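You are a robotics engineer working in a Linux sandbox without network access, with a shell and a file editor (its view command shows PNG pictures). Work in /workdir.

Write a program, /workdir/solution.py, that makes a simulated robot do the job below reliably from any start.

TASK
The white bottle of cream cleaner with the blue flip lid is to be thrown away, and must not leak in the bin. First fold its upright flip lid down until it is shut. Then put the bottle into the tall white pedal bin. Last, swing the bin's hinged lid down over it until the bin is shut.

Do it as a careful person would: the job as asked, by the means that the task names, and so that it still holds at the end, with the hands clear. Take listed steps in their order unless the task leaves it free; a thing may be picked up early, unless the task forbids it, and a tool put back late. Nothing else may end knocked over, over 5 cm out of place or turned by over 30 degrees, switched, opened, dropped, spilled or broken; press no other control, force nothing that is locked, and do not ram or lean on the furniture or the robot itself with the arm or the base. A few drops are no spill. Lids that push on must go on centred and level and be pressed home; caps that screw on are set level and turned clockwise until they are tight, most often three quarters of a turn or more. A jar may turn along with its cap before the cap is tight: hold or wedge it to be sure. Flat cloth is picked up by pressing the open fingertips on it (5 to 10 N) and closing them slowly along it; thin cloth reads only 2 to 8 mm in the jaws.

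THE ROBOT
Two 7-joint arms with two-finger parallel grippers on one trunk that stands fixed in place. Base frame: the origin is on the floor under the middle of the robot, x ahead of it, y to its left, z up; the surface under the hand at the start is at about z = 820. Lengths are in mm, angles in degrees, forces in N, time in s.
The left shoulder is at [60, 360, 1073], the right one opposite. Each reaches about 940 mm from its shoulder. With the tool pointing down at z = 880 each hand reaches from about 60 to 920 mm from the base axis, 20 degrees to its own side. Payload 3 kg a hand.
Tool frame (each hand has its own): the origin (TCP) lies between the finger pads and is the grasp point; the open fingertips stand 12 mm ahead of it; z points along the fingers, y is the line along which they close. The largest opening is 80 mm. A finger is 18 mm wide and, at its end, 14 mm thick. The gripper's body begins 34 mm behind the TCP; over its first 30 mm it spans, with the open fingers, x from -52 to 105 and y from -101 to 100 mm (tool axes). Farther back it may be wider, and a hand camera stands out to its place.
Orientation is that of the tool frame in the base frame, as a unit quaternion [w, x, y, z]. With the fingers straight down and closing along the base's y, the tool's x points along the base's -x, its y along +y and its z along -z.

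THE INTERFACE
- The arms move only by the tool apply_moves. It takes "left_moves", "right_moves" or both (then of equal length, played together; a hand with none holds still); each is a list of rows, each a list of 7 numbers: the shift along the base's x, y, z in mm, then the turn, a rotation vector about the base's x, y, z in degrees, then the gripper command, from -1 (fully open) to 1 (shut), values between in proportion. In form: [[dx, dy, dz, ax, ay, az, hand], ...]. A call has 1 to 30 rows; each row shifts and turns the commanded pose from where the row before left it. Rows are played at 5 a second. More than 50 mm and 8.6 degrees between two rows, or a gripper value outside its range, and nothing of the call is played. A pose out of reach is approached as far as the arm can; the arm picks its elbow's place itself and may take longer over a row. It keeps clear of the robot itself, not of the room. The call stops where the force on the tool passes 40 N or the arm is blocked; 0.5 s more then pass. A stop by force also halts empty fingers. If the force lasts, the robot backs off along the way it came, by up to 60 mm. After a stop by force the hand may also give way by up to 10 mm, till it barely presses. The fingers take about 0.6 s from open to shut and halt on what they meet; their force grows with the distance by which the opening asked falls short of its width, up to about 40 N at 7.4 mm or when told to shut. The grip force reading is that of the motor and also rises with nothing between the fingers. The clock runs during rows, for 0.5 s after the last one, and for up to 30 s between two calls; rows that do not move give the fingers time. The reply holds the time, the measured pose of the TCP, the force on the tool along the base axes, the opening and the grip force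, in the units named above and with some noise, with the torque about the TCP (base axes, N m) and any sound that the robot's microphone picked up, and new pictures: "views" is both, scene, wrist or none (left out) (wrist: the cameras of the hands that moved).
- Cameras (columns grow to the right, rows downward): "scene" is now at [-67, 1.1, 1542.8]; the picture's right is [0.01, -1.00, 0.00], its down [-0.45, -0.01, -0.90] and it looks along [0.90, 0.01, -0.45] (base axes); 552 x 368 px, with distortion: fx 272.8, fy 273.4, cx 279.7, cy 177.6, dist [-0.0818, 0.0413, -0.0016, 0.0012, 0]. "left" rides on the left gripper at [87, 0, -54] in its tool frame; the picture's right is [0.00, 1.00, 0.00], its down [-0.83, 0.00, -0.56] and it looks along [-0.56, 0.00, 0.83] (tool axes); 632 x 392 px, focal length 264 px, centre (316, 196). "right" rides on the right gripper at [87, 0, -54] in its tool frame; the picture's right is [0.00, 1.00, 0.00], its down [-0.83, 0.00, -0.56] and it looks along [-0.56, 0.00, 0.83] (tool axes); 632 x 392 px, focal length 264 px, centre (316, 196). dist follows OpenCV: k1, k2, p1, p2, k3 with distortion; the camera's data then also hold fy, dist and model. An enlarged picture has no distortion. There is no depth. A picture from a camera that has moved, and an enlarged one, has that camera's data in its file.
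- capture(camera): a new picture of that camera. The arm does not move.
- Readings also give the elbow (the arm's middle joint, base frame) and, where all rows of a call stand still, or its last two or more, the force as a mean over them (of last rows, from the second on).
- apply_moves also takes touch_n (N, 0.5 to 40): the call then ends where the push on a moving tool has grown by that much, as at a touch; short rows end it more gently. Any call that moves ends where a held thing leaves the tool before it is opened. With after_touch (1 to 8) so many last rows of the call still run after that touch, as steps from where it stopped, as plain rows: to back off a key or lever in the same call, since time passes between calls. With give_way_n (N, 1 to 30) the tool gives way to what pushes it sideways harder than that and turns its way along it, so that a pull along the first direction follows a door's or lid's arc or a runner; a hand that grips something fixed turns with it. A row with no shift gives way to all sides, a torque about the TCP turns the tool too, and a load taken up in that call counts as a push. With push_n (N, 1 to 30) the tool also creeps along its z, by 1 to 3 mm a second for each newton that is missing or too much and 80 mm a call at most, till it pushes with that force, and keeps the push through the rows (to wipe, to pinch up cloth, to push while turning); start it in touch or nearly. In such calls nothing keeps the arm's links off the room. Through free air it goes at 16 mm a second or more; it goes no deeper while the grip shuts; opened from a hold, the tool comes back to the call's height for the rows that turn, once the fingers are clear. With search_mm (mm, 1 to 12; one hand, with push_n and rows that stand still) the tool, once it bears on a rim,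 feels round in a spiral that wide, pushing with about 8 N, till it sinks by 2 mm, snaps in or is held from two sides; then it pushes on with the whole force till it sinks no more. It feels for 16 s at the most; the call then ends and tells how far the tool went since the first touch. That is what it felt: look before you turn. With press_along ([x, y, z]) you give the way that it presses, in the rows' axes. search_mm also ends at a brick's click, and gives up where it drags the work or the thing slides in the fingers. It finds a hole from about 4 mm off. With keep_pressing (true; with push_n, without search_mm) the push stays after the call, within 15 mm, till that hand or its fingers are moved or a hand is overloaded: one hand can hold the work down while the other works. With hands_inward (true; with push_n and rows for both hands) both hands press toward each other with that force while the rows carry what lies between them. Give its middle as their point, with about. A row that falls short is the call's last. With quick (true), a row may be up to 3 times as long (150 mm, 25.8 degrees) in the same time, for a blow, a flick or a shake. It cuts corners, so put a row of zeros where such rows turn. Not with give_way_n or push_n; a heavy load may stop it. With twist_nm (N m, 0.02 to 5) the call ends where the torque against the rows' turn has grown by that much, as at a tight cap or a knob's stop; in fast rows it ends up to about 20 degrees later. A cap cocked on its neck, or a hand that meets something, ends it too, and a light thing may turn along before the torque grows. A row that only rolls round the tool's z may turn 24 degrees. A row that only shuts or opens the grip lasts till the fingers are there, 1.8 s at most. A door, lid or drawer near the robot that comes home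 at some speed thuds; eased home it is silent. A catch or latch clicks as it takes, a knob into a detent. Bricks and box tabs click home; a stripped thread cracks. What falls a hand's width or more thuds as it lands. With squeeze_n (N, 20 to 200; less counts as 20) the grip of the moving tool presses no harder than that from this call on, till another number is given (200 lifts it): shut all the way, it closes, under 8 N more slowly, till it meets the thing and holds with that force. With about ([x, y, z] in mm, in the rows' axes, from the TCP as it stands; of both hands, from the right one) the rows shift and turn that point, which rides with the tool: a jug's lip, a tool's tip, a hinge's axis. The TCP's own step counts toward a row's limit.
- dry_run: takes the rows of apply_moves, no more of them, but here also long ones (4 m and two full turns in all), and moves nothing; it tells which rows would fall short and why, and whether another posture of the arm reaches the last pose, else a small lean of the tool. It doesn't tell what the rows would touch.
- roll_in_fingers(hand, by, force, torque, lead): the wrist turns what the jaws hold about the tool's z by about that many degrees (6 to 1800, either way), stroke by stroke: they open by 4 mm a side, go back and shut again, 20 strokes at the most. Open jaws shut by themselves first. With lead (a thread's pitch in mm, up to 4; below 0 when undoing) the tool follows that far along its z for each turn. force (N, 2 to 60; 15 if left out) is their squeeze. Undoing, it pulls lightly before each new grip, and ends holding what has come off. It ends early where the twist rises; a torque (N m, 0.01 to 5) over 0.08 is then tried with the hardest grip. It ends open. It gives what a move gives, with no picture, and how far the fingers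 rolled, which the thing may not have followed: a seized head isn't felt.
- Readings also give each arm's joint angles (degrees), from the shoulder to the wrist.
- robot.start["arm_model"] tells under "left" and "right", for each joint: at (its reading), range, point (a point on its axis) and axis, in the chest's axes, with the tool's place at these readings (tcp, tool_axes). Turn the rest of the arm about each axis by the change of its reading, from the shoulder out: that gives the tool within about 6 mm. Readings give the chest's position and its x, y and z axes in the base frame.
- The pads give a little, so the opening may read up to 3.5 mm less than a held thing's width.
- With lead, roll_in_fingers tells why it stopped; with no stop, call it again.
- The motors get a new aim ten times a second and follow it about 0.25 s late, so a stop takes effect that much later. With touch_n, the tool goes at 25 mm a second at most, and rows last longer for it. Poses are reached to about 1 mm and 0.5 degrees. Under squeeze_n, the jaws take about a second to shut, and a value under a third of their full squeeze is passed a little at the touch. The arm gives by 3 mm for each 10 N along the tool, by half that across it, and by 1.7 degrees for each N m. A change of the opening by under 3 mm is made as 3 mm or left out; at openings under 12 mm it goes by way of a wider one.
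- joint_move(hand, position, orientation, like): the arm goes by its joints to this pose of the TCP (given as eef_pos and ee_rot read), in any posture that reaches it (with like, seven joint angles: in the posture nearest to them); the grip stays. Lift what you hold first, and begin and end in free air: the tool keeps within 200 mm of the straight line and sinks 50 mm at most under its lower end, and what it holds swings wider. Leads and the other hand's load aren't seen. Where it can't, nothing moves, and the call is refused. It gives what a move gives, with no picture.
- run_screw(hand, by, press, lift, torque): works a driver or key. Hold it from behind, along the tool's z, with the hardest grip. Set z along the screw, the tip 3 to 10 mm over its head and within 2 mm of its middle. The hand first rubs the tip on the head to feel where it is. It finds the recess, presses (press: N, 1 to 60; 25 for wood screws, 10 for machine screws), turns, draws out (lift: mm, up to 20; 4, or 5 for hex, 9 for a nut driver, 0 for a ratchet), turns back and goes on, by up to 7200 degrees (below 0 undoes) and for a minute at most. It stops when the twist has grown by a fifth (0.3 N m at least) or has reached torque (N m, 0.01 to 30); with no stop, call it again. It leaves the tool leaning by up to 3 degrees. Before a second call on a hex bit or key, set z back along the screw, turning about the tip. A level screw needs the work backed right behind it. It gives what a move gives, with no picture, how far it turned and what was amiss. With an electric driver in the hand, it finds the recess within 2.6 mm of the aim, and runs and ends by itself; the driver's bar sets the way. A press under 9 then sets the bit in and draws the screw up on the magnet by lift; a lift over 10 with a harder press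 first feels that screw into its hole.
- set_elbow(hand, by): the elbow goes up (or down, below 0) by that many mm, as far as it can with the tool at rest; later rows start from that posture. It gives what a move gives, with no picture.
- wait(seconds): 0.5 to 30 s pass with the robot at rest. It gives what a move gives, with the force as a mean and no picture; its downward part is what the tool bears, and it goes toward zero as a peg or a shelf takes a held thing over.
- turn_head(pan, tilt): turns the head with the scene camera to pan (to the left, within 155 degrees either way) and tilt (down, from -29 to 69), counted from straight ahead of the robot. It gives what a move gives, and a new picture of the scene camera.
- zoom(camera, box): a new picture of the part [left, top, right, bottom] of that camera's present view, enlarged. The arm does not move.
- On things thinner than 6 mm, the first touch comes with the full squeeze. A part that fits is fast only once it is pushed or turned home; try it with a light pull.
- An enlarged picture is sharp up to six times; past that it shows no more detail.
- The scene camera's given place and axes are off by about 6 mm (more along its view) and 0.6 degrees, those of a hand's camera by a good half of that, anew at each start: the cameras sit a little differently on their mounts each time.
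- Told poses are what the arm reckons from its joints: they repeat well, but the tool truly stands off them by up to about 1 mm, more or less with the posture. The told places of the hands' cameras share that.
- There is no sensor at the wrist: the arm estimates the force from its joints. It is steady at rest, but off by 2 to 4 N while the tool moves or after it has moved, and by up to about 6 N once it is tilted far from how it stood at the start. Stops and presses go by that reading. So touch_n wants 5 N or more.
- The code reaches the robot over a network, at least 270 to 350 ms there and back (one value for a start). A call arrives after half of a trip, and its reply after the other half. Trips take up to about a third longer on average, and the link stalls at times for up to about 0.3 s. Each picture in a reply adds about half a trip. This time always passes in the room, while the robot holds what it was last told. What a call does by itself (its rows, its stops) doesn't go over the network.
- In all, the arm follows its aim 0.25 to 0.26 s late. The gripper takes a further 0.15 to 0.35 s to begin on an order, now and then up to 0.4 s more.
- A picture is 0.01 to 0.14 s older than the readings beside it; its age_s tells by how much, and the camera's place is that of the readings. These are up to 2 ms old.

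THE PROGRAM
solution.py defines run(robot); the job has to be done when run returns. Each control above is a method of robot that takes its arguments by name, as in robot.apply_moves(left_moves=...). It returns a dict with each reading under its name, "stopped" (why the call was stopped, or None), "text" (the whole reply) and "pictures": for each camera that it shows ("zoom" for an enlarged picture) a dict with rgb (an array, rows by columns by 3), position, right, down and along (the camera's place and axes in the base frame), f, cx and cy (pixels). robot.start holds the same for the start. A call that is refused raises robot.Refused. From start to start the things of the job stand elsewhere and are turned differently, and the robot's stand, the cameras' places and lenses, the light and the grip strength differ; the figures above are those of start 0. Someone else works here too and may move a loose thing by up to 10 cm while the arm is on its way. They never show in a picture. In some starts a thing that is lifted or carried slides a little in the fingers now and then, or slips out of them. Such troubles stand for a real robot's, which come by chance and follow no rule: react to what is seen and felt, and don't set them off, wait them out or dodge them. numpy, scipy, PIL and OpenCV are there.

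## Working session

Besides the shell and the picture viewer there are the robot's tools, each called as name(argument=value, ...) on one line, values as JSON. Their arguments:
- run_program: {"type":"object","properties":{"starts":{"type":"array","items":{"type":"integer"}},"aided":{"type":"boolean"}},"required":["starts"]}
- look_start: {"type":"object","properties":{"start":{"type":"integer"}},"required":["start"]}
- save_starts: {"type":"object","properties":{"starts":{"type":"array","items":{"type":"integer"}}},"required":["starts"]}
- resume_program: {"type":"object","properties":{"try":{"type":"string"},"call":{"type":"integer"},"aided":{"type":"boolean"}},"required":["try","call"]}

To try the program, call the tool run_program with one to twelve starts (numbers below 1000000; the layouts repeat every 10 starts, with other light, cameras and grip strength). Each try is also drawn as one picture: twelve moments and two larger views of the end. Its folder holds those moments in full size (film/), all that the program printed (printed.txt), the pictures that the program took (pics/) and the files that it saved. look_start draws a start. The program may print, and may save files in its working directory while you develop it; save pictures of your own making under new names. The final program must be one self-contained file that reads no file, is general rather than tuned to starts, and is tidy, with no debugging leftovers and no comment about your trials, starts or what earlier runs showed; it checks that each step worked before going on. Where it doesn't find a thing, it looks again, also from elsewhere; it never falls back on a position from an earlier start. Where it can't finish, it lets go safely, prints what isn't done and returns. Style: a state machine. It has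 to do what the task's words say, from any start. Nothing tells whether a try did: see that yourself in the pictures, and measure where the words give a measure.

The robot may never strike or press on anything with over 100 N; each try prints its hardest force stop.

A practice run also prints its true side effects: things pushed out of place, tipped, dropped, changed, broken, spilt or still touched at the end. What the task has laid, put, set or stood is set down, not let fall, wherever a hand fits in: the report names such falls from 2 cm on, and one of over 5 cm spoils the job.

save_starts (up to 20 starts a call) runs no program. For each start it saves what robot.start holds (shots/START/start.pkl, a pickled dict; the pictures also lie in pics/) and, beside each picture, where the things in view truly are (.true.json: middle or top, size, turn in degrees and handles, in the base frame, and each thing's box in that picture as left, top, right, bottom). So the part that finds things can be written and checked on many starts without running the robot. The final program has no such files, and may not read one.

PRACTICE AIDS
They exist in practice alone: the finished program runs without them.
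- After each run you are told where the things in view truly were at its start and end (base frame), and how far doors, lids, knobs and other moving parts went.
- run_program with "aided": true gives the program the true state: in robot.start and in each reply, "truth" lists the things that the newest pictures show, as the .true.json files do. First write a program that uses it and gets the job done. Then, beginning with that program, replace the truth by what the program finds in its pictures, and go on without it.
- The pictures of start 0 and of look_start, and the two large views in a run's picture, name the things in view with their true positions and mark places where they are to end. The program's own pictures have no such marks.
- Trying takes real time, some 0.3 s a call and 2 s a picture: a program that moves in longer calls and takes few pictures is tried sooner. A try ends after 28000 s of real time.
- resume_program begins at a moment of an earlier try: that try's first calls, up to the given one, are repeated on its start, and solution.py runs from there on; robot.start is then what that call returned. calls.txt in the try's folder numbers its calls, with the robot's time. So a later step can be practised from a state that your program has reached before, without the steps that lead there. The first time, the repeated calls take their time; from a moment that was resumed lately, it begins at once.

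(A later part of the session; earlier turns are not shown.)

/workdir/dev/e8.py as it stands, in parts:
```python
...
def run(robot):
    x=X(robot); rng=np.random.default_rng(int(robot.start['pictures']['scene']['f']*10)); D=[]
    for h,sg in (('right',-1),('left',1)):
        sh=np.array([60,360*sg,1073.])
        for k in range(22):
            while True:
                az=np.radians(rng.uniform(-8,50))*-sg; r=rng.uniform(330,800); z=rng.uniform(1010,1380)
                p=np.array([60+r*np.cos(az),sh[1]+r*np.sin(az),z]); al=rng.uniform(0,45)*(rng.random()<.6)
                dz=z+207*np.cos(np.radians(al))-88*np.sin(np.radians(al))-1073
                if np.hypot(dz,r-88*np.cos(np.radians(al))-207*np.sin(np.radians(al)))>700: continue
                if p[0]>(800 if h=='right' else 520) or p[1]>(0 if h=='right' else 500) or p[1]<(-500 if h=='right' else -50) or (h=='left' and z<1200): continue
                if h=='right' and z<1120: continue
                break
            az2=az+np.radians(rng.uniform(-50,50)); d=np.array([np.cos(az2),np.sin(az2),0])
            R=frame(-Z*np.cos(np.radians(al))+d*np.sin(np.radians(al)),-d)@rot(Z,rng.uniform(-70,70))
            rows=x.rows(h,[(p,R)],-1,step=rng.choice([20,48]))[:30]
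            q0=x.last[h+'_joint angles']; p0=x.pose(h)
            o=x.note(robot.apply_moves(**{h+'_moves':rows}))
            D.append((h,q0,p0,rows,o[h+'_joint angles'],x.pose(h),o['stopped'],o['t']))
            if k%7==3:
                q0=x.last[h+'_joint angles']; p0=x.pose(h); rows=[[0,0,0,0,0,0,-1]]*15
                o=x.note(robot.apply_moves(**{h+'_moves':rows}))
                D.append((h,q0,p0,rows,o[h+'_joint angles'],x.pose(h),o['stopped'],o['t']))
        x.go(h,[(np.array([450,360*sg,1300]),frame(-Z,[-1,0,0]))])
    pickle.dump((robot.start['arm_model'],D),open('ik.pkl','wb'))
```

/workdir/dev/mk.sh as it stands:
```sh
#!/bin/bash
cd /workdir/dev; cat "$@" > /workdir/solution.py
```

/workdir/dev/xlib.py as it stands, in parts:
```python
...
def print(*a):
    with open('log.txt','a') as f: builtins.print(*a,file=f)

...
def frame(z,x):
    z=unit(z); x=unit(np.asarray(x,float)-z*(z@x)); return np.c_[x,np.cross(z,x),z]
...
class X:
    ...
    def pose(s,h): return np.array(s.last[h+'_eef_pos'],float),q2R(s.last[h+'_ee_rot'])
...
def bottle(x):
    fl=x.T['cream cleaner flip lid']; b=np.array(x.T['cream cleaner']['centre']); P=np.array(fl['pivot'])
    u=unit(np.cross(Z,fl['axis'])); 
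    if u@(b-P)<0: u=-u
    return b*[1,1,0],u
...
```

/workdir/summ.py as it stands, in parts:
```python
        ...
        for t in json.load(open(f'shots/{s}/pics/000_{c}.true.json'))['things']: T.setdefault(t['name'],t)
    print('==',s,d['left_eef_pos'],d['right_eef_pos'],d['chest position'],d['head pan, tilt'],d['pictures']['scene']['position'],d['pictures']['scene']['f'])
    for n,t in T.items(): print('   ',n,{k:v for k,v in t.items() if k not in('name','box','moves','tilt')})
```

```bash
cd /workdir/dev; cat > fitik.py <<'E'
import pickle,numpy as np
from scipy.spatial.transform import Rotation as Rot
from scipy.optimize import least_squares
np.set_printoptions(precision=1,suppress=True,linewidth=170)
class K:
    def __init__(s,m):
        s.at=np.radians(m['at']); s.pt=np.array(m['point'])+[0,0,1073]; s.ax=np.array(m['axis']); s.ax/=np.linalg.norm(s.ax,axis=1)[:,None]
        s.tcp=np.array(m['tcp'])+[0,0,1073]; s.R=np.array(m['tool_axes']).T; s.rng=np.radians(m['range'])
    def fk(s,q):
        R=np.eye(3);t=np.zeros(3);P=[];A=[]
        for i in range(7):
            P.append(R@s.pt[i]+t);A.append(R@s.ax[i])
            r=Rot.from_rotvec(s.ax[i]*(q[i]-s.at[i])).as_matrix()
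            t=t+R@(s.pt[i]-r@s.pt[i]);R=R@r
        p=R@s.tcp+t;A=np.array(A);P=np.array(P)
        return p,R@s.R,np.r_[np.cross(A,p-P).T,A.T*300],P
def sim(k,q,rows,W=np.ones(7),kn=0,home=None):
    p,R,_,_=k.fk(q)
    for r in rows:
        p=p+r[:3];R=Rot.from_rotvec(r[3:6],degrees=True).as_matrix()@R
        for it in range(2):
            p1,R1,J,_=k.fk(q); e=np.r_[p-p1,Rot.from_matrix(R@R1.T).as_rotvec()*300]
            Ji=(J*W).T@np.linalg.inv((J*W)@J.T+np.eye(6)*10)
            dq=Ji@e
            if kn: dq+=kn*(np.eye(7)-Ji@J)@(home-q)
            q=np.clip(q+dq,k.rng[:,0],k.rng[:,1])
    return q
if __name__=='__main__':
  for st in (5,15):
    M,D=pickle.load(open(f'../runs/011_start{st}/ik.pkl','rb'))
    for h,q0,p0,rows,q1,p1,stop,t in D:
        k=K(M[h]); q=sim(k,np.radians(q0),rows)
        e=k.fk(q)[3][3]-k.fk(np.radians(q1))[3][3]
        if st==5 or stop: print(h[0],len(rows),np.array(q1),np.degrees(q)-q1,round(np.linalg.norm(e)),round(np.linalg.norm(k.fk(np.radians(q1))[0]-p1[0]),1),(stop or '')[:90])
E
python3 fitik.py
```

```text
r 15 [ 12.6 -14.5  15.8 118.7   3.9  75.4  43.8] [ 0.2  0.1 -0.4  0.   0.1 -0.1 -0.3] 1 0.5 
r 14 [ 24.9 -37.9 -18.7 136.   -5.4  63.7 -76.8] [ 0.1  0.   0.  -0.1 -0.   0.1  0.2] 0 0.8 
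r 15 [ 34.4  -3.8  -7.1 113.4  -1.6  47.7 -64.6] [ 0.9 -0.3 -0.9  0.5 -0.  -0.7 -0.2] 2 1.1 
r 10 [ 28.1   2.8  -8.1  95.5 -17.   48.8   9.1] [ 1.1  0.2 -1.1 -0.3  0.   0.3 -0.2] 1 0.4 
r 15 [ 28.1   2.8  -8.1  95.4 -17.1  48.8   8.9] [0.  0.  0.  0.1 0.1 0.  0.2] 0 0.9 
r 5 [ 28.   -3.   -6.8 114.7  -0.8  68.2   1. ] [ 0.7  0.  -0.9 -0.2  0.4  0.1  0. ] 1 0.2 
r 6 [ 32.1 -24.  -14.8 100.8  -6.  102.4 -46.9] [-2.6  0.1  1.9  0.   0.7 -0.  -1. ] 5 0.3 
r 16 [ 13.1   4.9   0.8  96.9 -42.8  56.   84.5] [ 0.7  0.1 -0.5  0.  -0.3  0.2  0. ] 1 0.9 
r 7 [ 7.1  6.9  0.5 90.9 -0.3 82.5 41.6] [ 0.  -0.2 -0.2  0.2  0.2 -0.1  0.5] 1 0.4 
r 14 [ 30.  -38.1  -9.9 128.6   8.2  59.2 -51. ] [-2.8  0.3  1.9 -0.2  1.9  0.2 -1.9] 9 0.5 
r 15 [  2.6 -16.7  32.1  94.6   8.7  99.6  83. ] [-0.5  0.2  0.4 -0.3  0.2  0.1 -0.2] 1 0.3 
r 7 [  5.3  22.8  29.9  58.8 -13.4  99.   26.9] [-1.1 -0.4  1.2  1.  -0.2 -0.7  0.8] 3 0.5 
r 15 [  5.1  22.6  29.9  59.1 -13.3  98.6  27.1] [ 0.2  0.2  0.  -0.3 -0.1  0.4 -0.2] 1 0.4 
r 13 [ -1.4 -38.6  22.4 150.4   6.7  34.8  17.5] [-0.1  0.   0.1  0.1 -0.2 -0.3  0.5] 0 0.5 
r 4 [ -2.2 -23.2   7.2 141.3   6.1  19.9  -3.5] [-0.2  0.   0.3  0.   0.1  0.  -0.3] 1 0.6 
r 6 [-2.1 -6.1 28.2 95.7  2.6 89.6 37.1] [-1.4 -0.1  1.1  0.   0.4  0.  -0.4] 1 0.6 
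r 5 [-4.1 20.4 25.1 79.9 -8.4 77.3 -6.3] [-0.5 -0.3  0.6  0.4 -0.4 -0.2  0.5] 2 0.6 
r 7 [-10.6 -24.2  19.9 133.1   8.3  69.6 -76.7] [-0.8  0.3  0.5 -0.6  0.3  0.6 -0.5] 3 0.7 
r 6 [ -8.7  11.3  29.5  58.8  -5.7 111.3 -19.5] [-2.7 -0.3  3.4  0.9 -0.6 -0.4  0.2] 3 0.9 
r 14 [ -9.5 -32.9  35.3 119.   18.4  88.9  31.8] [ 0.8  0.3 -0.6  0.  -0.5 -0.1  0.7] 3 0.3 
r 15 [ -9.5 -33.   35.2 119.1  18.3  88.9  31.8] [ 0.   0.1  0.1 -0.1  0.1  0.  -0. ] 0 0.9 
r 9 [-15.1  21.1  23.   65.3  -8.1  95.1 -19.8] [-1.8  0.3  2.4 -0.  -0.9  0.1  0.2] 3 0.3 
r 11 [ -6.2 -28.3  35.6  97.7  20.3  99.1 -24.1] [ 2.   0.7 -1.1  0.2 -0.8 -0.5  0.9] 6 0.3 
r 9 [-20.5 -17.5  22.2 123.3   6.8  73.1 -30.4] [-1.6 -0.4  1.4  0.2  0.6 -0.  -0.4] 3 0.3 
r 14 [-11.6 -15.3  37.   98.1   5.6  87.6 -21. ] [ 0.1 -0.  -0.  -0.  -0.3 -0.2 -0. ] 0 0.5 
l 8 [ -4.8 -63.4  15.  154.7  10.9  48.4  49.5] [ 0.2  0.3 -0.3 -0.1 -0.2 -0.1  0.2] 2 0.5 
l 17 [ 45.5 -35.3  -0.3 120.9   6.2  86.7 -36.9] [ 1.  -0.  -0.6  0.1 -0.5 -0.3  0.5] 3 0.7 
l 5 [ 49.7 -31.9 -21.6 122.9   3.   60.  -78.9] [-0.7  0.2  0.6 -0.   0.5  0.  -0.3] 2 0.5 
l 8 [ 39.9 -18.3 -24.6  95.7  -7.6 100.7 -73.2] [ 1.2  0.  -1.1 -0.2 -0.2  0.2 -0.1] 2 0.6 
l 15 [ 39.9 -18.3 -24.6  95.7  -7.6 100.7 -73.2] [-0. -0.  0.  0. -0.  0.  0.] 0 0.5 
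l 14 [ 39.9   1.8  -1.4  71.    0.  107.1  54.4] [ 1.5 -0.1 -1.5  0.   0.1  0.1  0. ] 0 0.6 
l 7 [ 46.2 -19.7  -2.4 101.1 -23.5  81.5  15.6] [-2.9 -0.3  2.1  0.5  0.8 -0.7 -0.3] 5 0.7 
l 9 [ 58.1 -35.1  -9.4 120.2  -5.1  94.4 -19. ] [ 0.1  0.2  0.2 -0.2 -0.1  0.2 -0.1] 1 0.5 
l 10 [ 39.  -24.6  -3.8 106.3  -1.6  98.5  43.7] [ 0.5 -0.1 -0.4  0.3 -0.1 -0.4 -0.1] 1 0.5 
l 7 [ 20.2 -66.3 -15.  159.  -14.6  47.5  54.7] [-0.6  0.2  0.5 -0.3  0.6  0.3  0. ] 3 0.7 
l 8 [ 39.  -45.9 -23.6 128.3 -16.6  93.6  11. ] [ 1.1 -0.1 -0.6 -0.1 -0.5  0.2  0.5] 4 0.3 
l 14 [ 73.1 -43.4 -17.3 125.3 -12.8  80.5 -32.3] [-0.6 -0.   0.2  0.   0.7 -0.  -0.7] 2 0.7 
l 15 [ 73.  -43.5 -17.2 125.4 -12.8  80.4 -32.3] [ 0.1  0.1 -0.1 -0.1 -0.   0.1  0. ] 1 0.3 
l 10 [ 53.2 -28.9 -13.3 115.1 -33.8  60.7  -3.1] [ 1.2 -0.2 -0.8  0.1 -0.8  0.1  0.5] 3 0.4 
l 5 [ 37.  -42.3 -19.2 150.6 -49.2  33.7  27.4] [-0.5  0.4  0.7 -0.4  1.1  0.5 -0.5] 3 0.5 
l 7 [ 62.8  -7.4 -30.9 101.7  -4.   85.2 -13.7] [ 1.3 -0.6 -1.2  0.6 -0.3 -0.7  0.3] 3 0.3 
l 3 [ 67.4  -6.3 -23.1  99.7  -2.5  85.7 -13.3] [ 1.5  0.2 -1.4 -0.3 -0.1  0.5  0.1] 1 0.7 
l 9 [ 39.5 -63.4 -41.9 148.2 -24.3  55.4 -15.9] [-0.6  0.5  0.4  0.   0.8 -0.4 -0.7] 4 0.6 
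l 8 [ 78.4 -39.  -41.8 114.3 -21.6  70.8 -52. ] [-0.2  0.   0.2  0.1  0.1 -0.2  0.2] 1 0.5 
l 14 [ 32.8 -65.1 -29.9 142.2  -2.   61.4  23.4] [ 0.6 -0.4 -0.2 -0.2 -0.8  0.3  0.3] 4 0.7 
l 15 [ 32.8 -65.  -29.9 142.2  -2.1  61.5  23.2] [ 0.  -0.1 -0.  -0.   0.1 -0.1  0.2] 1 0.7 
l 19 [ 49.5  -5.2  -8.2 104.7  -1.3  80.6  32.8] [ 1.8  0.  -1.9  0.1  0.3 -0.2 -0.4] 1 0.5 
l 19 [ 53.4 -48.7 -35.2 119.  -17.8  80.  -53.8] [-2.1  0.9  1.1  0.2  1.3 -0.5 -0.5] 9 0.5 
l 13 [ 65.  -35.5 -22.  117.   -5.1  86.5 -44.9] [ 0.3 -0.3 -0.2  0.4 -0.2 -0.3  0.1] 2 0.4 
l 18 [ 35.6  -8.4  -8.3  87.2  -1.3 101.1  80.3] [ 2.5  0.  -2.2 -0.1 -0.3  0.   0.1] 2 0.5 
```

```bash
cd /workdir/dev
cat > p1_base.py <<'E'
"""Shut the cleaner's flip lid, stand the bottle in the pedal bin and shut the bin.

The file has four parts: geometry (the arms and the things), vision, path planning, and
the job itself, which is a state machine. Lengths are in mm and angles in degrees.
"""
from dataclasses import dataclass, replace

import cv2
import numpy as np
from scipy import ndimage, optimize
from scipy.spatial.transform import Rotation

# ======================================================================================
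# Geometry
# ======================================================================================

UP = np.array([0.0, 0.0, 1.0])
TOOL_DOWN = np.diag([-1.0, 1.0, -1.0])
SIDE = {"left": 1, "right": -1}
COUNTER_Z = 820.0

# The bottle. Heights count from its foot.
CAP_RADIUS = 20.0
CAP_BOTTOM = 189.0
CAP_TOP = 205.0
FLIP_PIVOT = 207.0
FLIP_THICKNESS = 8.5
GRIP_HEIGHT = 194.5

# The bin. Heights count from its foot, distances on its lid from the hinge.
BIN_RADIUS = 127.0
BIN_INNER_RADIUS = 114.5
BIN_FLOOR = 24.0
BIN_RIM = 345.0
BIN_PIVOT = 349.0
HINGE_OFFSET = 125.0
LID_RADIUS = 125.0
TAB_END = 272.0
TAB_HALF_WIDTH = 35.0
TAB_THICKNESS = 5.0


def unit(v):
    return v / np.linalg.norm(v, axis=-1, keepdims=True)


def length(v):
    return np.linalg.norm(v, axis=-1)


def wrap(angle):
    return (angle + 180.0) % 360.0 - 180.0


def heading(angle):
    """Level unit vectors of the given bearings."""
    a = np.radians(angle)
    return np.stack([np.cos(a), np.sin(a), 0.0 * a], axis=-1)


def bearing(v):
    return np.degrees(np.arctan2(v[..., 1], v[..., 0]))


def turn(rotvec):
    """Rotation matrices of rotation vectors of any leading shape."""
    rotvec = np.asarray(rotvec, float)
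    flat = Rotation.from_rotvec(rotvec.reshape(-1, 3), degrees=True).as_matrix()
    return flat.reshape(rotvec.shape + (3,))


def make_pose(position, yaw, tilt=0.0):
    """A pose is [x, y, z, yaw, lean about x, lean about y], counted from 'fingers down'.

    The leans are a rotation vector in the yawed frame. A tilt turns the hand about the
    line of its jaws, so that the fingers point along the bearing yaw.
    """
    position = np.asarray(position, float)
    parts = [position[..., 0], position[..., 1], position[..., 2], yaw, 0.0, -np.asarray(tilt)]
    return np.stack(np.broadcast_arrays(*parts), axis=-1)


def pose_axes(pose):
    lean = np.concatenate([pose[..., 4:], 0.0 * pose[..., :1]], axis=-1)
    return turn(pose[..., 3:4] * UP) @ turn(lean) @ TOOL_DOWN


def pose_of(position, axes):
    """The pose of a tool frame that is given by its origin and rotation matrix."""
    rotation = axes @ TOOL_DOWN
    up = rotation[..., 2, :]
    across = np.cross(up, UP)
    angle = np.degrees(np.arctan2(length(across), up[..., 2]))
    lean = across * (angle / np.maximum(length(across), 1e-9))[..., None]
    yaw = bearing((rotation @ turn(-lean))[..., :, 0])
    return np.concatenate([position, yaw[..., None], lean[..., :2]], axis=-1)


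def shifted(pose, offset):
    offset = np.asarray(offset, float)
    return pose + np.concatenate([offset, 0.0 * offset], axis=-1)


def box_distance(*gaps):
    """Signed distance to a box, from how far a point lies outside it on each axis."""
    gaps = np.broadcast_arrays(*gaps)
    outside = np.sqrt(sum(np.maximum(g, 0.0) ** 2 for g in gaps))
    return outside + np.minimum(np.maximum.reduce(gaps), 0.0)


@dataclass
class Bottle:
    """foot: middle of its base. facing: bearing from the flip lid's hinge to its tab."""
    foot: np.ndarray
    facing: float
    flip: float

    def distance(self, points):
        rel = points - self.foot
        return box_distance(length(rel[..., :2]) - 48.0, rel[..., 2] - FLIP_PIVOT - 44.0)


@dataclass
class Bin:
    """foot: middle of its base. hinge: bearing of the lid's hinge. lid: how far it is open."""
    foot: np.ndarray
    hinge: float
    lid: float

    @property
    def pivot(self):
        return self.foot + HINGE_OFFSET * heading(self.hinge) + BIN_PIVOT * UP

    def lid_axes(self, lid=None):
        """Columns: from the hinge to the tab, along the hinge, out of the lid's top."""
        angle = np.radians(self.lid if lid is None else lid)[..., None]
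        front = -heading(self.hinge)
        along = front * np.cos(angle) + UP * np.sin(angle)
        normal = UP * np.cos(angle) - front * np.sin(angle)
        return np.stack([along, np.cross(normal, along), normal], axis=-1)

    def on_lid(self, local, lid=None):
        return self.pivot + np.asarray(local, float) @ self.lid_axes(lid).T

    def distance(self, points, lid=None):
        rel = points - self.foot
        middle, half = (BIN_RADIUS + BIN_INNER_RADIUS) / 2, (BIN_RADIUS - BIN_INNER_RADIUS) / 2
        wall = box_distance(abs(length(rel[..., :2]) - middle) - half, rel[..., 2] - BIN_PIVOT)
        back, across = rel @ heading(self.hinge), rel @ heading(self.hinge + 90.0)
        pedal = box_distance(abs(back + 155.0) - 32.0, abs(across) - 45.0, rel[..., 2] - 50.0)
        r, a, n = np.moveaxis((points - self.pivot) @ self.lid_axes(lid), -1, 0)
        radius = np.hypot(r - LID_RADIUS, a)
        parts = [box_distance(radius - reach, n - top, -3.0 - n)
                 for reach, top in ((LID_RADIUS, 13.0), (105.0, 25.0), (65.0, 34.0))]
        tab = box_distance(abs(r - TAB_END + 15.0) - 15.0, abs(a) - TAB_HALF_WIDTH, abs(n - 2.5) - 3.0)
        return np.minimum.reduce([wall, pedal, tab] + parts)


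class Chain:
    """One arm's kinematics, and its body as spheres. Works on many postures at once."""

    # Centre in the tool frame and radius: palm, gripper body, camera, wrist.
    HAND = ([(x, y, -53, 19) for x in (-7, 7) for y in (-82, -50, -17, 17, 50, 82)]
            + [(0, y, -86, 29) for y in (-72, -36, 0, 36, 72)]
            + [(90, 0, -60, 19), (58, 0, -86, 14), (0, -68, -126, 28), (0, 68, -126, 28)]
            + [(0, 0, z, 47) for z in (-125, -165, -207, -245)])
    FINGERS = [(0, y, z, 12) for y in (-48, 0, 48) for z in (0, -22)]

    def __init__(self, start, hand):
        model = start["arm_model"][hand]
        origin, chest = np.array(start["chest position"]), np.array(start["chest axes"])
        self.zero = np.radians(model["at"])
        self.low, self.high = np.radians(model["range"]).T
        self.points = origin + np.array(model["point"]) @ chest
        self.axes = unit(np.array(model["axis"]) @ chest)
        self.skew = np.array([np.cross(np.eye(3), axis) for axis in self.axes])
        self.tcp = origin + np.array(model["tcp"]) @ chest
        self.tool = (np.array(model["tool_axes"]) @ chest).T
        self.shoulder = self.points[0]

        shoulder, upper, elbow, wrist = self.points[[0, 2, 3, 5]]
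        back = self.axes[4] * np.sign(self.axes[4] @ (elbow - wrist))
        inward = -SIDE[hand] * self.axes[5] * np.sign(self.axes[5][1])
        links = {
            2: [(shoulder + (upper - shoulder) * k, 64) for k in (0.4, 0.6, 0.8)],
            3: [(elbow + self.axes[3] * k, 62) for k in (-50, 0, 50)],
            4: [(wrist + back * b + inward * i, r) for b, i, r in
                ((340, 0, 60), (285, 0, 58), (230, 0, 56), (180, 48, 48), (120, 82, 38),
                 (60, 90, 38), (0, 82, 50))],
            5: [(wrist, 50), (wrist + inward * 35, 52),
                ((wrist + self.tcp - 207 * self.tool[:, 2]) / 2, 48)],
            6: [(self.tcp + self.tool @ s[:3], s[3]) for s in self.HAND + self.FINGERS]}
        self.spheres = {i: np.array([c for c, _ in link]) for i, link in links.items()}
        self.radii = np.array([r for link in links.values() for _, r in link], float)

    def frames(self, q):
        """Rotation and shift of each link from where it stood at the start."""
        rotation, shift = np.tile(np.eye(3), (len(q), 1, 1)), np.zeros((len(q), 3))
        frames = []
        for i, skew in enumerate(self.skew):
            angle = (q[:, i] - self.zero[i])[:, None, None]
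            step = np.eye(3) + np.sin(angle) * skew + (1 - np.cos(angle)) * (skew @ skew)
            shift = shift + (rotation @ (self.points[i] - step @ self.points[i])[..., None])[..., 0]
            rotation = rotation @ step
            frames.append((rotation, shift))
        return frames

    def body(self, q):
        frames = self.frames(q)
        return np.concatenate([centres @ frames[i][0].swapaxes(1, 2) + frames[i][1][:, None]
                               for i, centres in self.spheres.items()], axis=1)

    def follow(self, q, position, axes):
        """The posture that the least joint motion gives at a pose, and what it falls short by."""
        for _ in range(3):
            frames = self.frames(q)
            rotation, shift = frames[-1]
            tcp = rotation @ self.tcp + shift
            twist = 0.5 * np.cross(rotation @ self.tool, axes, axis=1).sum(axis=2)
            error = np.concatenate([position - tcp, 300.0 * twist], axis=1)
            if length(error).max() < 1.0:
                break
            axis = np.stack([r @ a for (r, _), a in zip(frames, self.axes)], axis=1)
            point = np.stack([r @ p + s for (r, s), p in zip(frames, self.points)], axis=1)
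            jacobian = np.concatenate([np.cross(axis, tcp[:, None] - point), 300.0 * axis], axis=2)
            normal = jacobian.swapaxes(1, 2) @ jacobian + 30.0 * np.eye(6)
            step = (jacobian @ np.linalg.solve(normal, error[..., None]))[..., 0]
            q = np.clip(q + np.clip(step, -0.25, 0.25), self.low, self.high)
        return q, length(error)


E
cat > chk1.py <<'E'
exec(open('p1_base.py').read())
import pickle
d=pickle.load(open('../shots/2/start.pkl','rb')); c=d['pictures']['scene']
im=cv2.resize(c['rgb'][...,::-1],None,fx=2,fy=2,interpolation=cv2.INTER_CUBIC)
def pj(p):
    r=p-c['position']; z=r@c['along']; x=r@c['right']/z;y=r@c['down']/z; k=c['dist']; r2=x*x+y*y; s=1+k[0]*r2+k[1]*r2*r2
    return c['cx']+c['f']*x*s,c['cy']+c['fy']*y*s,z
for h in SIDE:
    ch=Chain(d,h); B=ch.body(np.radians([d[h+'_joint angles']]))[0]
    for p,r in zip(B,ch.radii):
        u,v,z=pj(p)
        if z>150: cv2.circle(im,(int(2*u),int(2*v)),int(2*c['f']*r/z),(0,0,255),1)
cv2.imwrite('../m.png',im[:420])
P=make_pose(np.random.randn(5,3),np.array([10,50,-120,170,0]),np.array([5,20,-30,60,89])); P[:,4]=[3,10,-20,0,0]
print(np.abs(pose_of(P[:,:3],pose_axes(P))-P).max(), pose_axes(make_pose([0,0,0],0,30)).round(2))
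E
python3 chk1.py
```

```text
1.4210854715202004e-14 [[-0.87  0.    0.5 ]
 [ 0.    1.    0.  ]
 [-0.5   0.   -0.87]]
```

View /workdir/m.png

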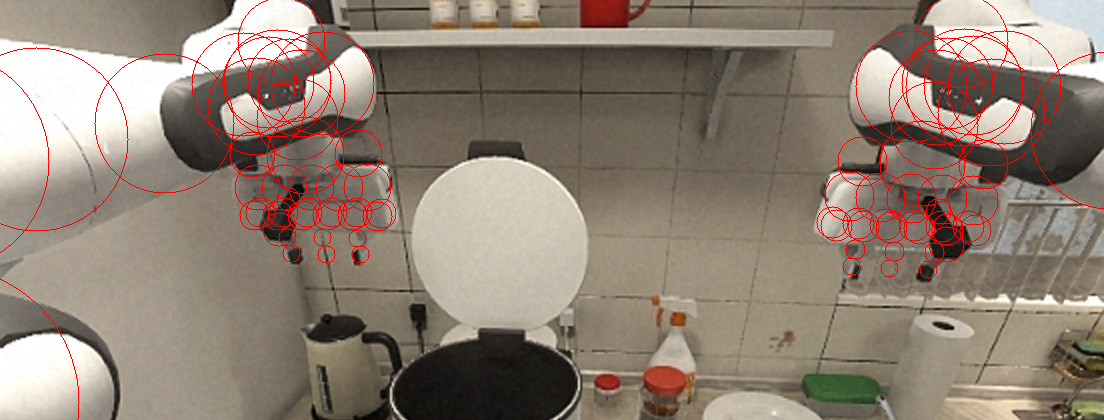

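```bash
cd /workdir; ls; ls dev runs; cat dev/mk.sh; cat dev/p1_base.py
```

```text
dev
m.png
mont.py
pics
runs
shots
solution.py
start0
summ.py
dev:
chk1.py
e1.py
e2.py
e3.py
e4.py
e5.py
e6.py
e7.py
e8.py
fitik.py
mk.sh
p1_base.py
xlib.py

runs:
002_start2
002_start7
003_start2
004_start2
005_start2
006_start12
006_start13
006_start2
006_start22
006_start3
006_start9
007_start3
008_start12
008_start19
008_start2
008_start9
009_start3
010_start3
011_start15
011_start5
#!/bin/bash
cd /workdir/dev; cat "$@" > /workdir/solution.py
"""Shut the cleaner's flip lid, stand the bottle in the pedal bin and shut the bin.

The file has four parts: geometry (the arms and the things), vision, path planning, and
the job itself, which is a state machine. Lengths are in mm and angles in degrees.
"""
from dataclasses import dataclass, replace

import cv2
import numpy as np
from scipy import ndimage, optimize
from scipy.spatial.transform import Rotation

# ======================================================================================
# Geometry
# ======================================================================================

UP = np.array([0.0, 0.0, 1.0])
TOOL_DOWN = np.diag([-1.0, 1.0, -1.0])
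SIDE = {"left": 1, "right": -1}
COUNTER_Z = 820.0

# The bottle. Heights count from its foot.
CAP_RADIUS = 20.0
CAP_BOTTOM = 189.0
CAP_TOP = 205.0
FLIP_PIVOT = 207.0
FLIP_THICKNESS = 8.5
GRIP_HEIGHT = 194.5

# The bin. Heights count from its foot, distances on its lid from the hinge.
BIN_RADIUS = 127.0
BIN_INNER_RADIUS = 114.5
BIN_FLOOR = 24.0
BIN_RIM = 345.0
BIN_PIVOT = 349.0
HINGE_OFFSET = 125.0
LID_RADIUS = 125.0
TAB_END = 272.0
TAB_HALF_WIDTH = 35.0
TAB_THICKNESS = 5.0


def unit(v):
    return v / np.linalg.norm(v, axis=-1, keepdims=True)


def length(v):
    return np.linalg.norm(v, axis=-1)


def wrap(angle):
    return (angle + 180.0) % 360.0 - 180.0


def heading(angle):
    """Level unit vectors of the given bearings."""
    a = np.radians(angle)
    return np.stack([np.cos(a), np.sin(a), 0.0 * a], axis=-1)


def bearing(v):
    return np.degrees(np.arctan2(v[..., 1], v[..., 0]))


def turn(rotvec):
    """Rotation matrices of rotation vectors of any leading shape."""
    rotvec = np.asarray(rotvec, float)
    flat = Rotation.from_rotvec(rotvec.reshape(-1, 3), degrees=True).as_matrix()
    return flat.reshape(rotvec.shape + (3,))


def make_pose(position, yaw, tilt=0.0):
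    """A pose is [x, y, z, yaw, lean about x, lean about y], counted from 'fingers down'.

    The leans are a rotation vector in the yawed frame. A tilt turns the hand about the
    line of its jaws, so that the fingers point along the bearing yaw.
    """
    position = np.asarray(position, float)
    parts = [position[..., 0], position[..., 1], position[..., 2], yaw, 0.0, -np.asarray(tilt)]
    return np.stack(np.broadcast_arrays(*parts), axis=-1)


def pose_axes(pose):
    lean = np.concatenate([pose[..., 4:], 0.0 * pose[..., :1]], axis=-1)
    return turn(pose[..., 3:4] * UP) @ turn(lean) @ TOOL_DOWN


def pose_of(position, axes):
    """The pose of a tool frame that is given by its origin and rotation matrix."""
    rotation = axes @ TOOL_DOWN
    up = rotation[..., 2, :]
    across = np.cross(up, UP)
    angle = np.degrees(np.arctan2(length(across), up[..., 2]))
    lean = across * (angle / np.maximum(length(across), 1e-9))[..., None]
    yaw = bearing((rotation @ turn(-lean))[..., :, 0])
    return np.concatenate([position, yaw[..., None], lean[..., :2]], axis=-1)


def shifted(pose, offset):
    offset = np.asarray(offset, float)
    return pose + np.concatenate([offset, 0.0 * offset], axis=-1)


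def box_distance(*gaps):
    """Signed distance to a box, from how far a point lies outside it on each axis."""
    gaps = np.broadcast_arrays(*gaps)
    outside = np.sqrt(sum(np.maximum(g, 0.0) ** 2 for g in gaps))
    return outside + np.minimum(np.maximum.reduce(gaps), 0.0)


@dataclass
class Bottle:
    """foot: middle of its base. facing: bearing from the flip lid's hinge to its tab."""
    foot: np.ndarray
    facing: float
    flip: float

    def distance(self, points):
        rel = points - self.foot
        return box_distance(length(rel[..., :2]) - 48.0, rel[..., 2] - FLIP_PIVOT - 44.0)


@dataclass
class Bin:
    """foot: middle of its base. hinge: bearing of the lid's hinge. lid: how far it is open."""
    foot: np.ndarray
    hinge: float
    lid: float

    @property
    def pivot(self):
        return self.foot + HINGE_OFFSET * heading(self.hinge) + BIN_PIVOT * UP

    def lid_axes(self, lid=None):
        """Columns: from the hinge to the tab, along the hinge, out of the lid's top."""
        angle = np.radians(self.lid if lid is None else lid)[..., None]
        front = -heading(self.hinge)
        along = front * np.cos(angle) + UP * np.sin(angle)
        normal = UP * np.cos(angle) - front * np.sin(angle)
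        return np.stack([along, np.cross(normal, along), normal], axis=-1)

    def on_lid(self, local, lid=None):
        return self.pivot + np.asarray(local, float) @ self.lid_axes(lid).T

    def distance(self, points, lid=None):
        rel = points - self.foot
        middle, half = (BIN_RADIUS + BIN_INNER_RADIUS) / 2, (BIN_RADIUS - BIN_INNER_RADIUS) / 2
        wall = box_distance(abs(length(rel[..., :2]) - middle) - half, rel[..., 2] - BIN_PIVOT)
        back, across = rel @ heading(self.hinge), rel @ heading(self.hinge + 90.0)
        pedal = box_distance(abs(back + 155.0) - 32.0, abs(across) - 45.0, rel[..., 2] - 50.0)
        r, a, n = np.moveaxis((points - self.pivot) @ self.lid_axes(lid), -1, 0)
        radius = np.hypot(r - LID_RADIUS, a)
        parts = [box_distance(radius - reach, n - top, -3.0 - n)
                 for reach, top in ((LID_RADIUS, 13.0), (105.0, 25.0), (65.0, 34.0))]
        tab = box_distance(abs(r - TAB_END + 15.0) - 15.0, abs(a) - TAB_HALF_WIDTH, abs(n - 2.5) - 3.0)
        return np.minimum.reduce([wall, pedal, tab] + parts)


class Chain:
    """One arm's kinematics, and its body as spheres. Works on many postures at once."""

    # Centre in the tool frame and radius: palm, gripper body, camera, wrist.
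    HAND = ([(x, y, -53, 19) for x in (-7, 7) for y in (-82, -50, -17, 17, 50, 82)]
            + [(0, y, -86, 29) for y in (-72, -36, 0, 36, 72)]
            + [(90, 0, -60, 19), (58, 0, -86, 14), (0, -68, -126, 28), (0, 68, -126, 28)]
            + [(0, 0, z, 47) for z in (-125, -165, -207, -245)])
    FINGERS = [(0, y, z, 12) for y in (-48, 0, 48) for z in (0, -22)]

    def __init__(self, start, hand):
        model = start["arm_model"][hand]
        origin, chest = np.array(start["chest position"]), np.array(start["chest axes"])
        self.zero = np.radians(model["at"])
        self.low, self.high = np.radians(model["range"]).T
        self.points = origin + np.array(model["point"]) @ chest
        self.axes = unit(np.array(model["axis"]) @ chest)
        self.skew = np.array([np.cross(np.eye(3), axis) for axis in self.axes])
        self.tcp = origin + np.array(model["tcp"]) @ chest
        self.tool = (np.array(model["tool_axes"]) @ chest).T
        self.shoulder = self.points[0]

        shoulder, upper, elbow, wrist = self.points[[0, 2, 3, 5]]
        back = self.axes[4] * np.sign(self.axes[4] @ (elbow - wrist))
        inward = -SIDE[hand] * self.axes[5] * np.sign(self.axes[5][1])
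        links = {
            2: [(shoulder + (upper - shoulder) * k, 64) for k in (0.4, 0.6, 0.8)],
            3: [(elbow + self.axes[3] * k, 62) for k in (-50, 0, 50)],
            4: [(wrist + back * b + inward * i, r) for b, i, r in
                ((340, 0, 60), (285, 0, 58), (230, 0, 56), (180, 48, 48), (120, 82, 38),
                 (60, 90, 38), (0, 82, 50))],
            5: [(wrist, 50), (wrist + inward * 35, 52),
                ((wrist + self.tcp - 207 * self.tool[:, 2]) / 2, 48)],
            6: [(self.tcp + self.tool @ s[:3], s[3]) for s in self.HAND + self.FINGERS]}
        self.spheres = {i: np.array([c for c, _ in link]) for i, link in links.items()}
        self.radii = np.array([r for link in links.values() for _, r in link], float)

    def frames(self, q):
        """Rotation and shift of each link from where it stood at the start."""
        rotation, shift = np.tile(np.eye(3), (len(q), 1, 1)), np.zeros((len(q), 3))
        frames = []
        for i, skew in enumerate(self.skew):
            angle = (q[:, i] - self.zero[i])[:, None, None]
            step = np.eye(3) + np.sin(angle) * skew + (1 - np.cos(angle)) * (skew @ skew)
            shift = shift + (rotation @ (self.points[i] - step @ self.points[i])[..., None])[..., 0]
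            rotation = rotation @ step
            frames.append((rotation, shift))
        return frames

    def body(self, q):
        frames = self.frames(q)
        return np.concatenate([centres @ frames[i][0].swapaxes(1, 2) + frames[i][1][:, None]
                               for i, centres in self.spheres.items()], axis=1)

    def follow(self, q, position, axes):
        """The posture that the least joint motion gives at a pose, and what it falls short by."""
        for _ in range(3):
            frames = self.frames(q)
            rotation, shift = frames[-1]
            tcp = rotation @ self.tcp + shift
            twist = 0.5 * np.cross(rotation @ self.tool, axes, axis=1).sum(axis=2)
            error = np.concatenate([position - tcp, 300.0 * twist], axis=1)
            if length(error).max() < 1.0:
                break
            axis = np.stack([r @ a for (r, _), a in zip(frames, self.axes)], axis=1)
            point = np.stack([r @ p + s for (r, s), p in zip(frames, self.points)], axis=1)
            jacobian = np.concatenate([np.cross(axis, tcp[:, None] - point), 300.0 * axis], axis=2)
            normal = jacobian.swapaxes(1, 2) @ jacobian + 30.0 * np.eye(6)
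            step = (jacobian @ np.linalg.solve(normal, error[..., None]))[..., 0]
            q = np.clip(q + np.clip(step, -0.25, 0.25), self.low, self.high)
        return q, length(error)
```

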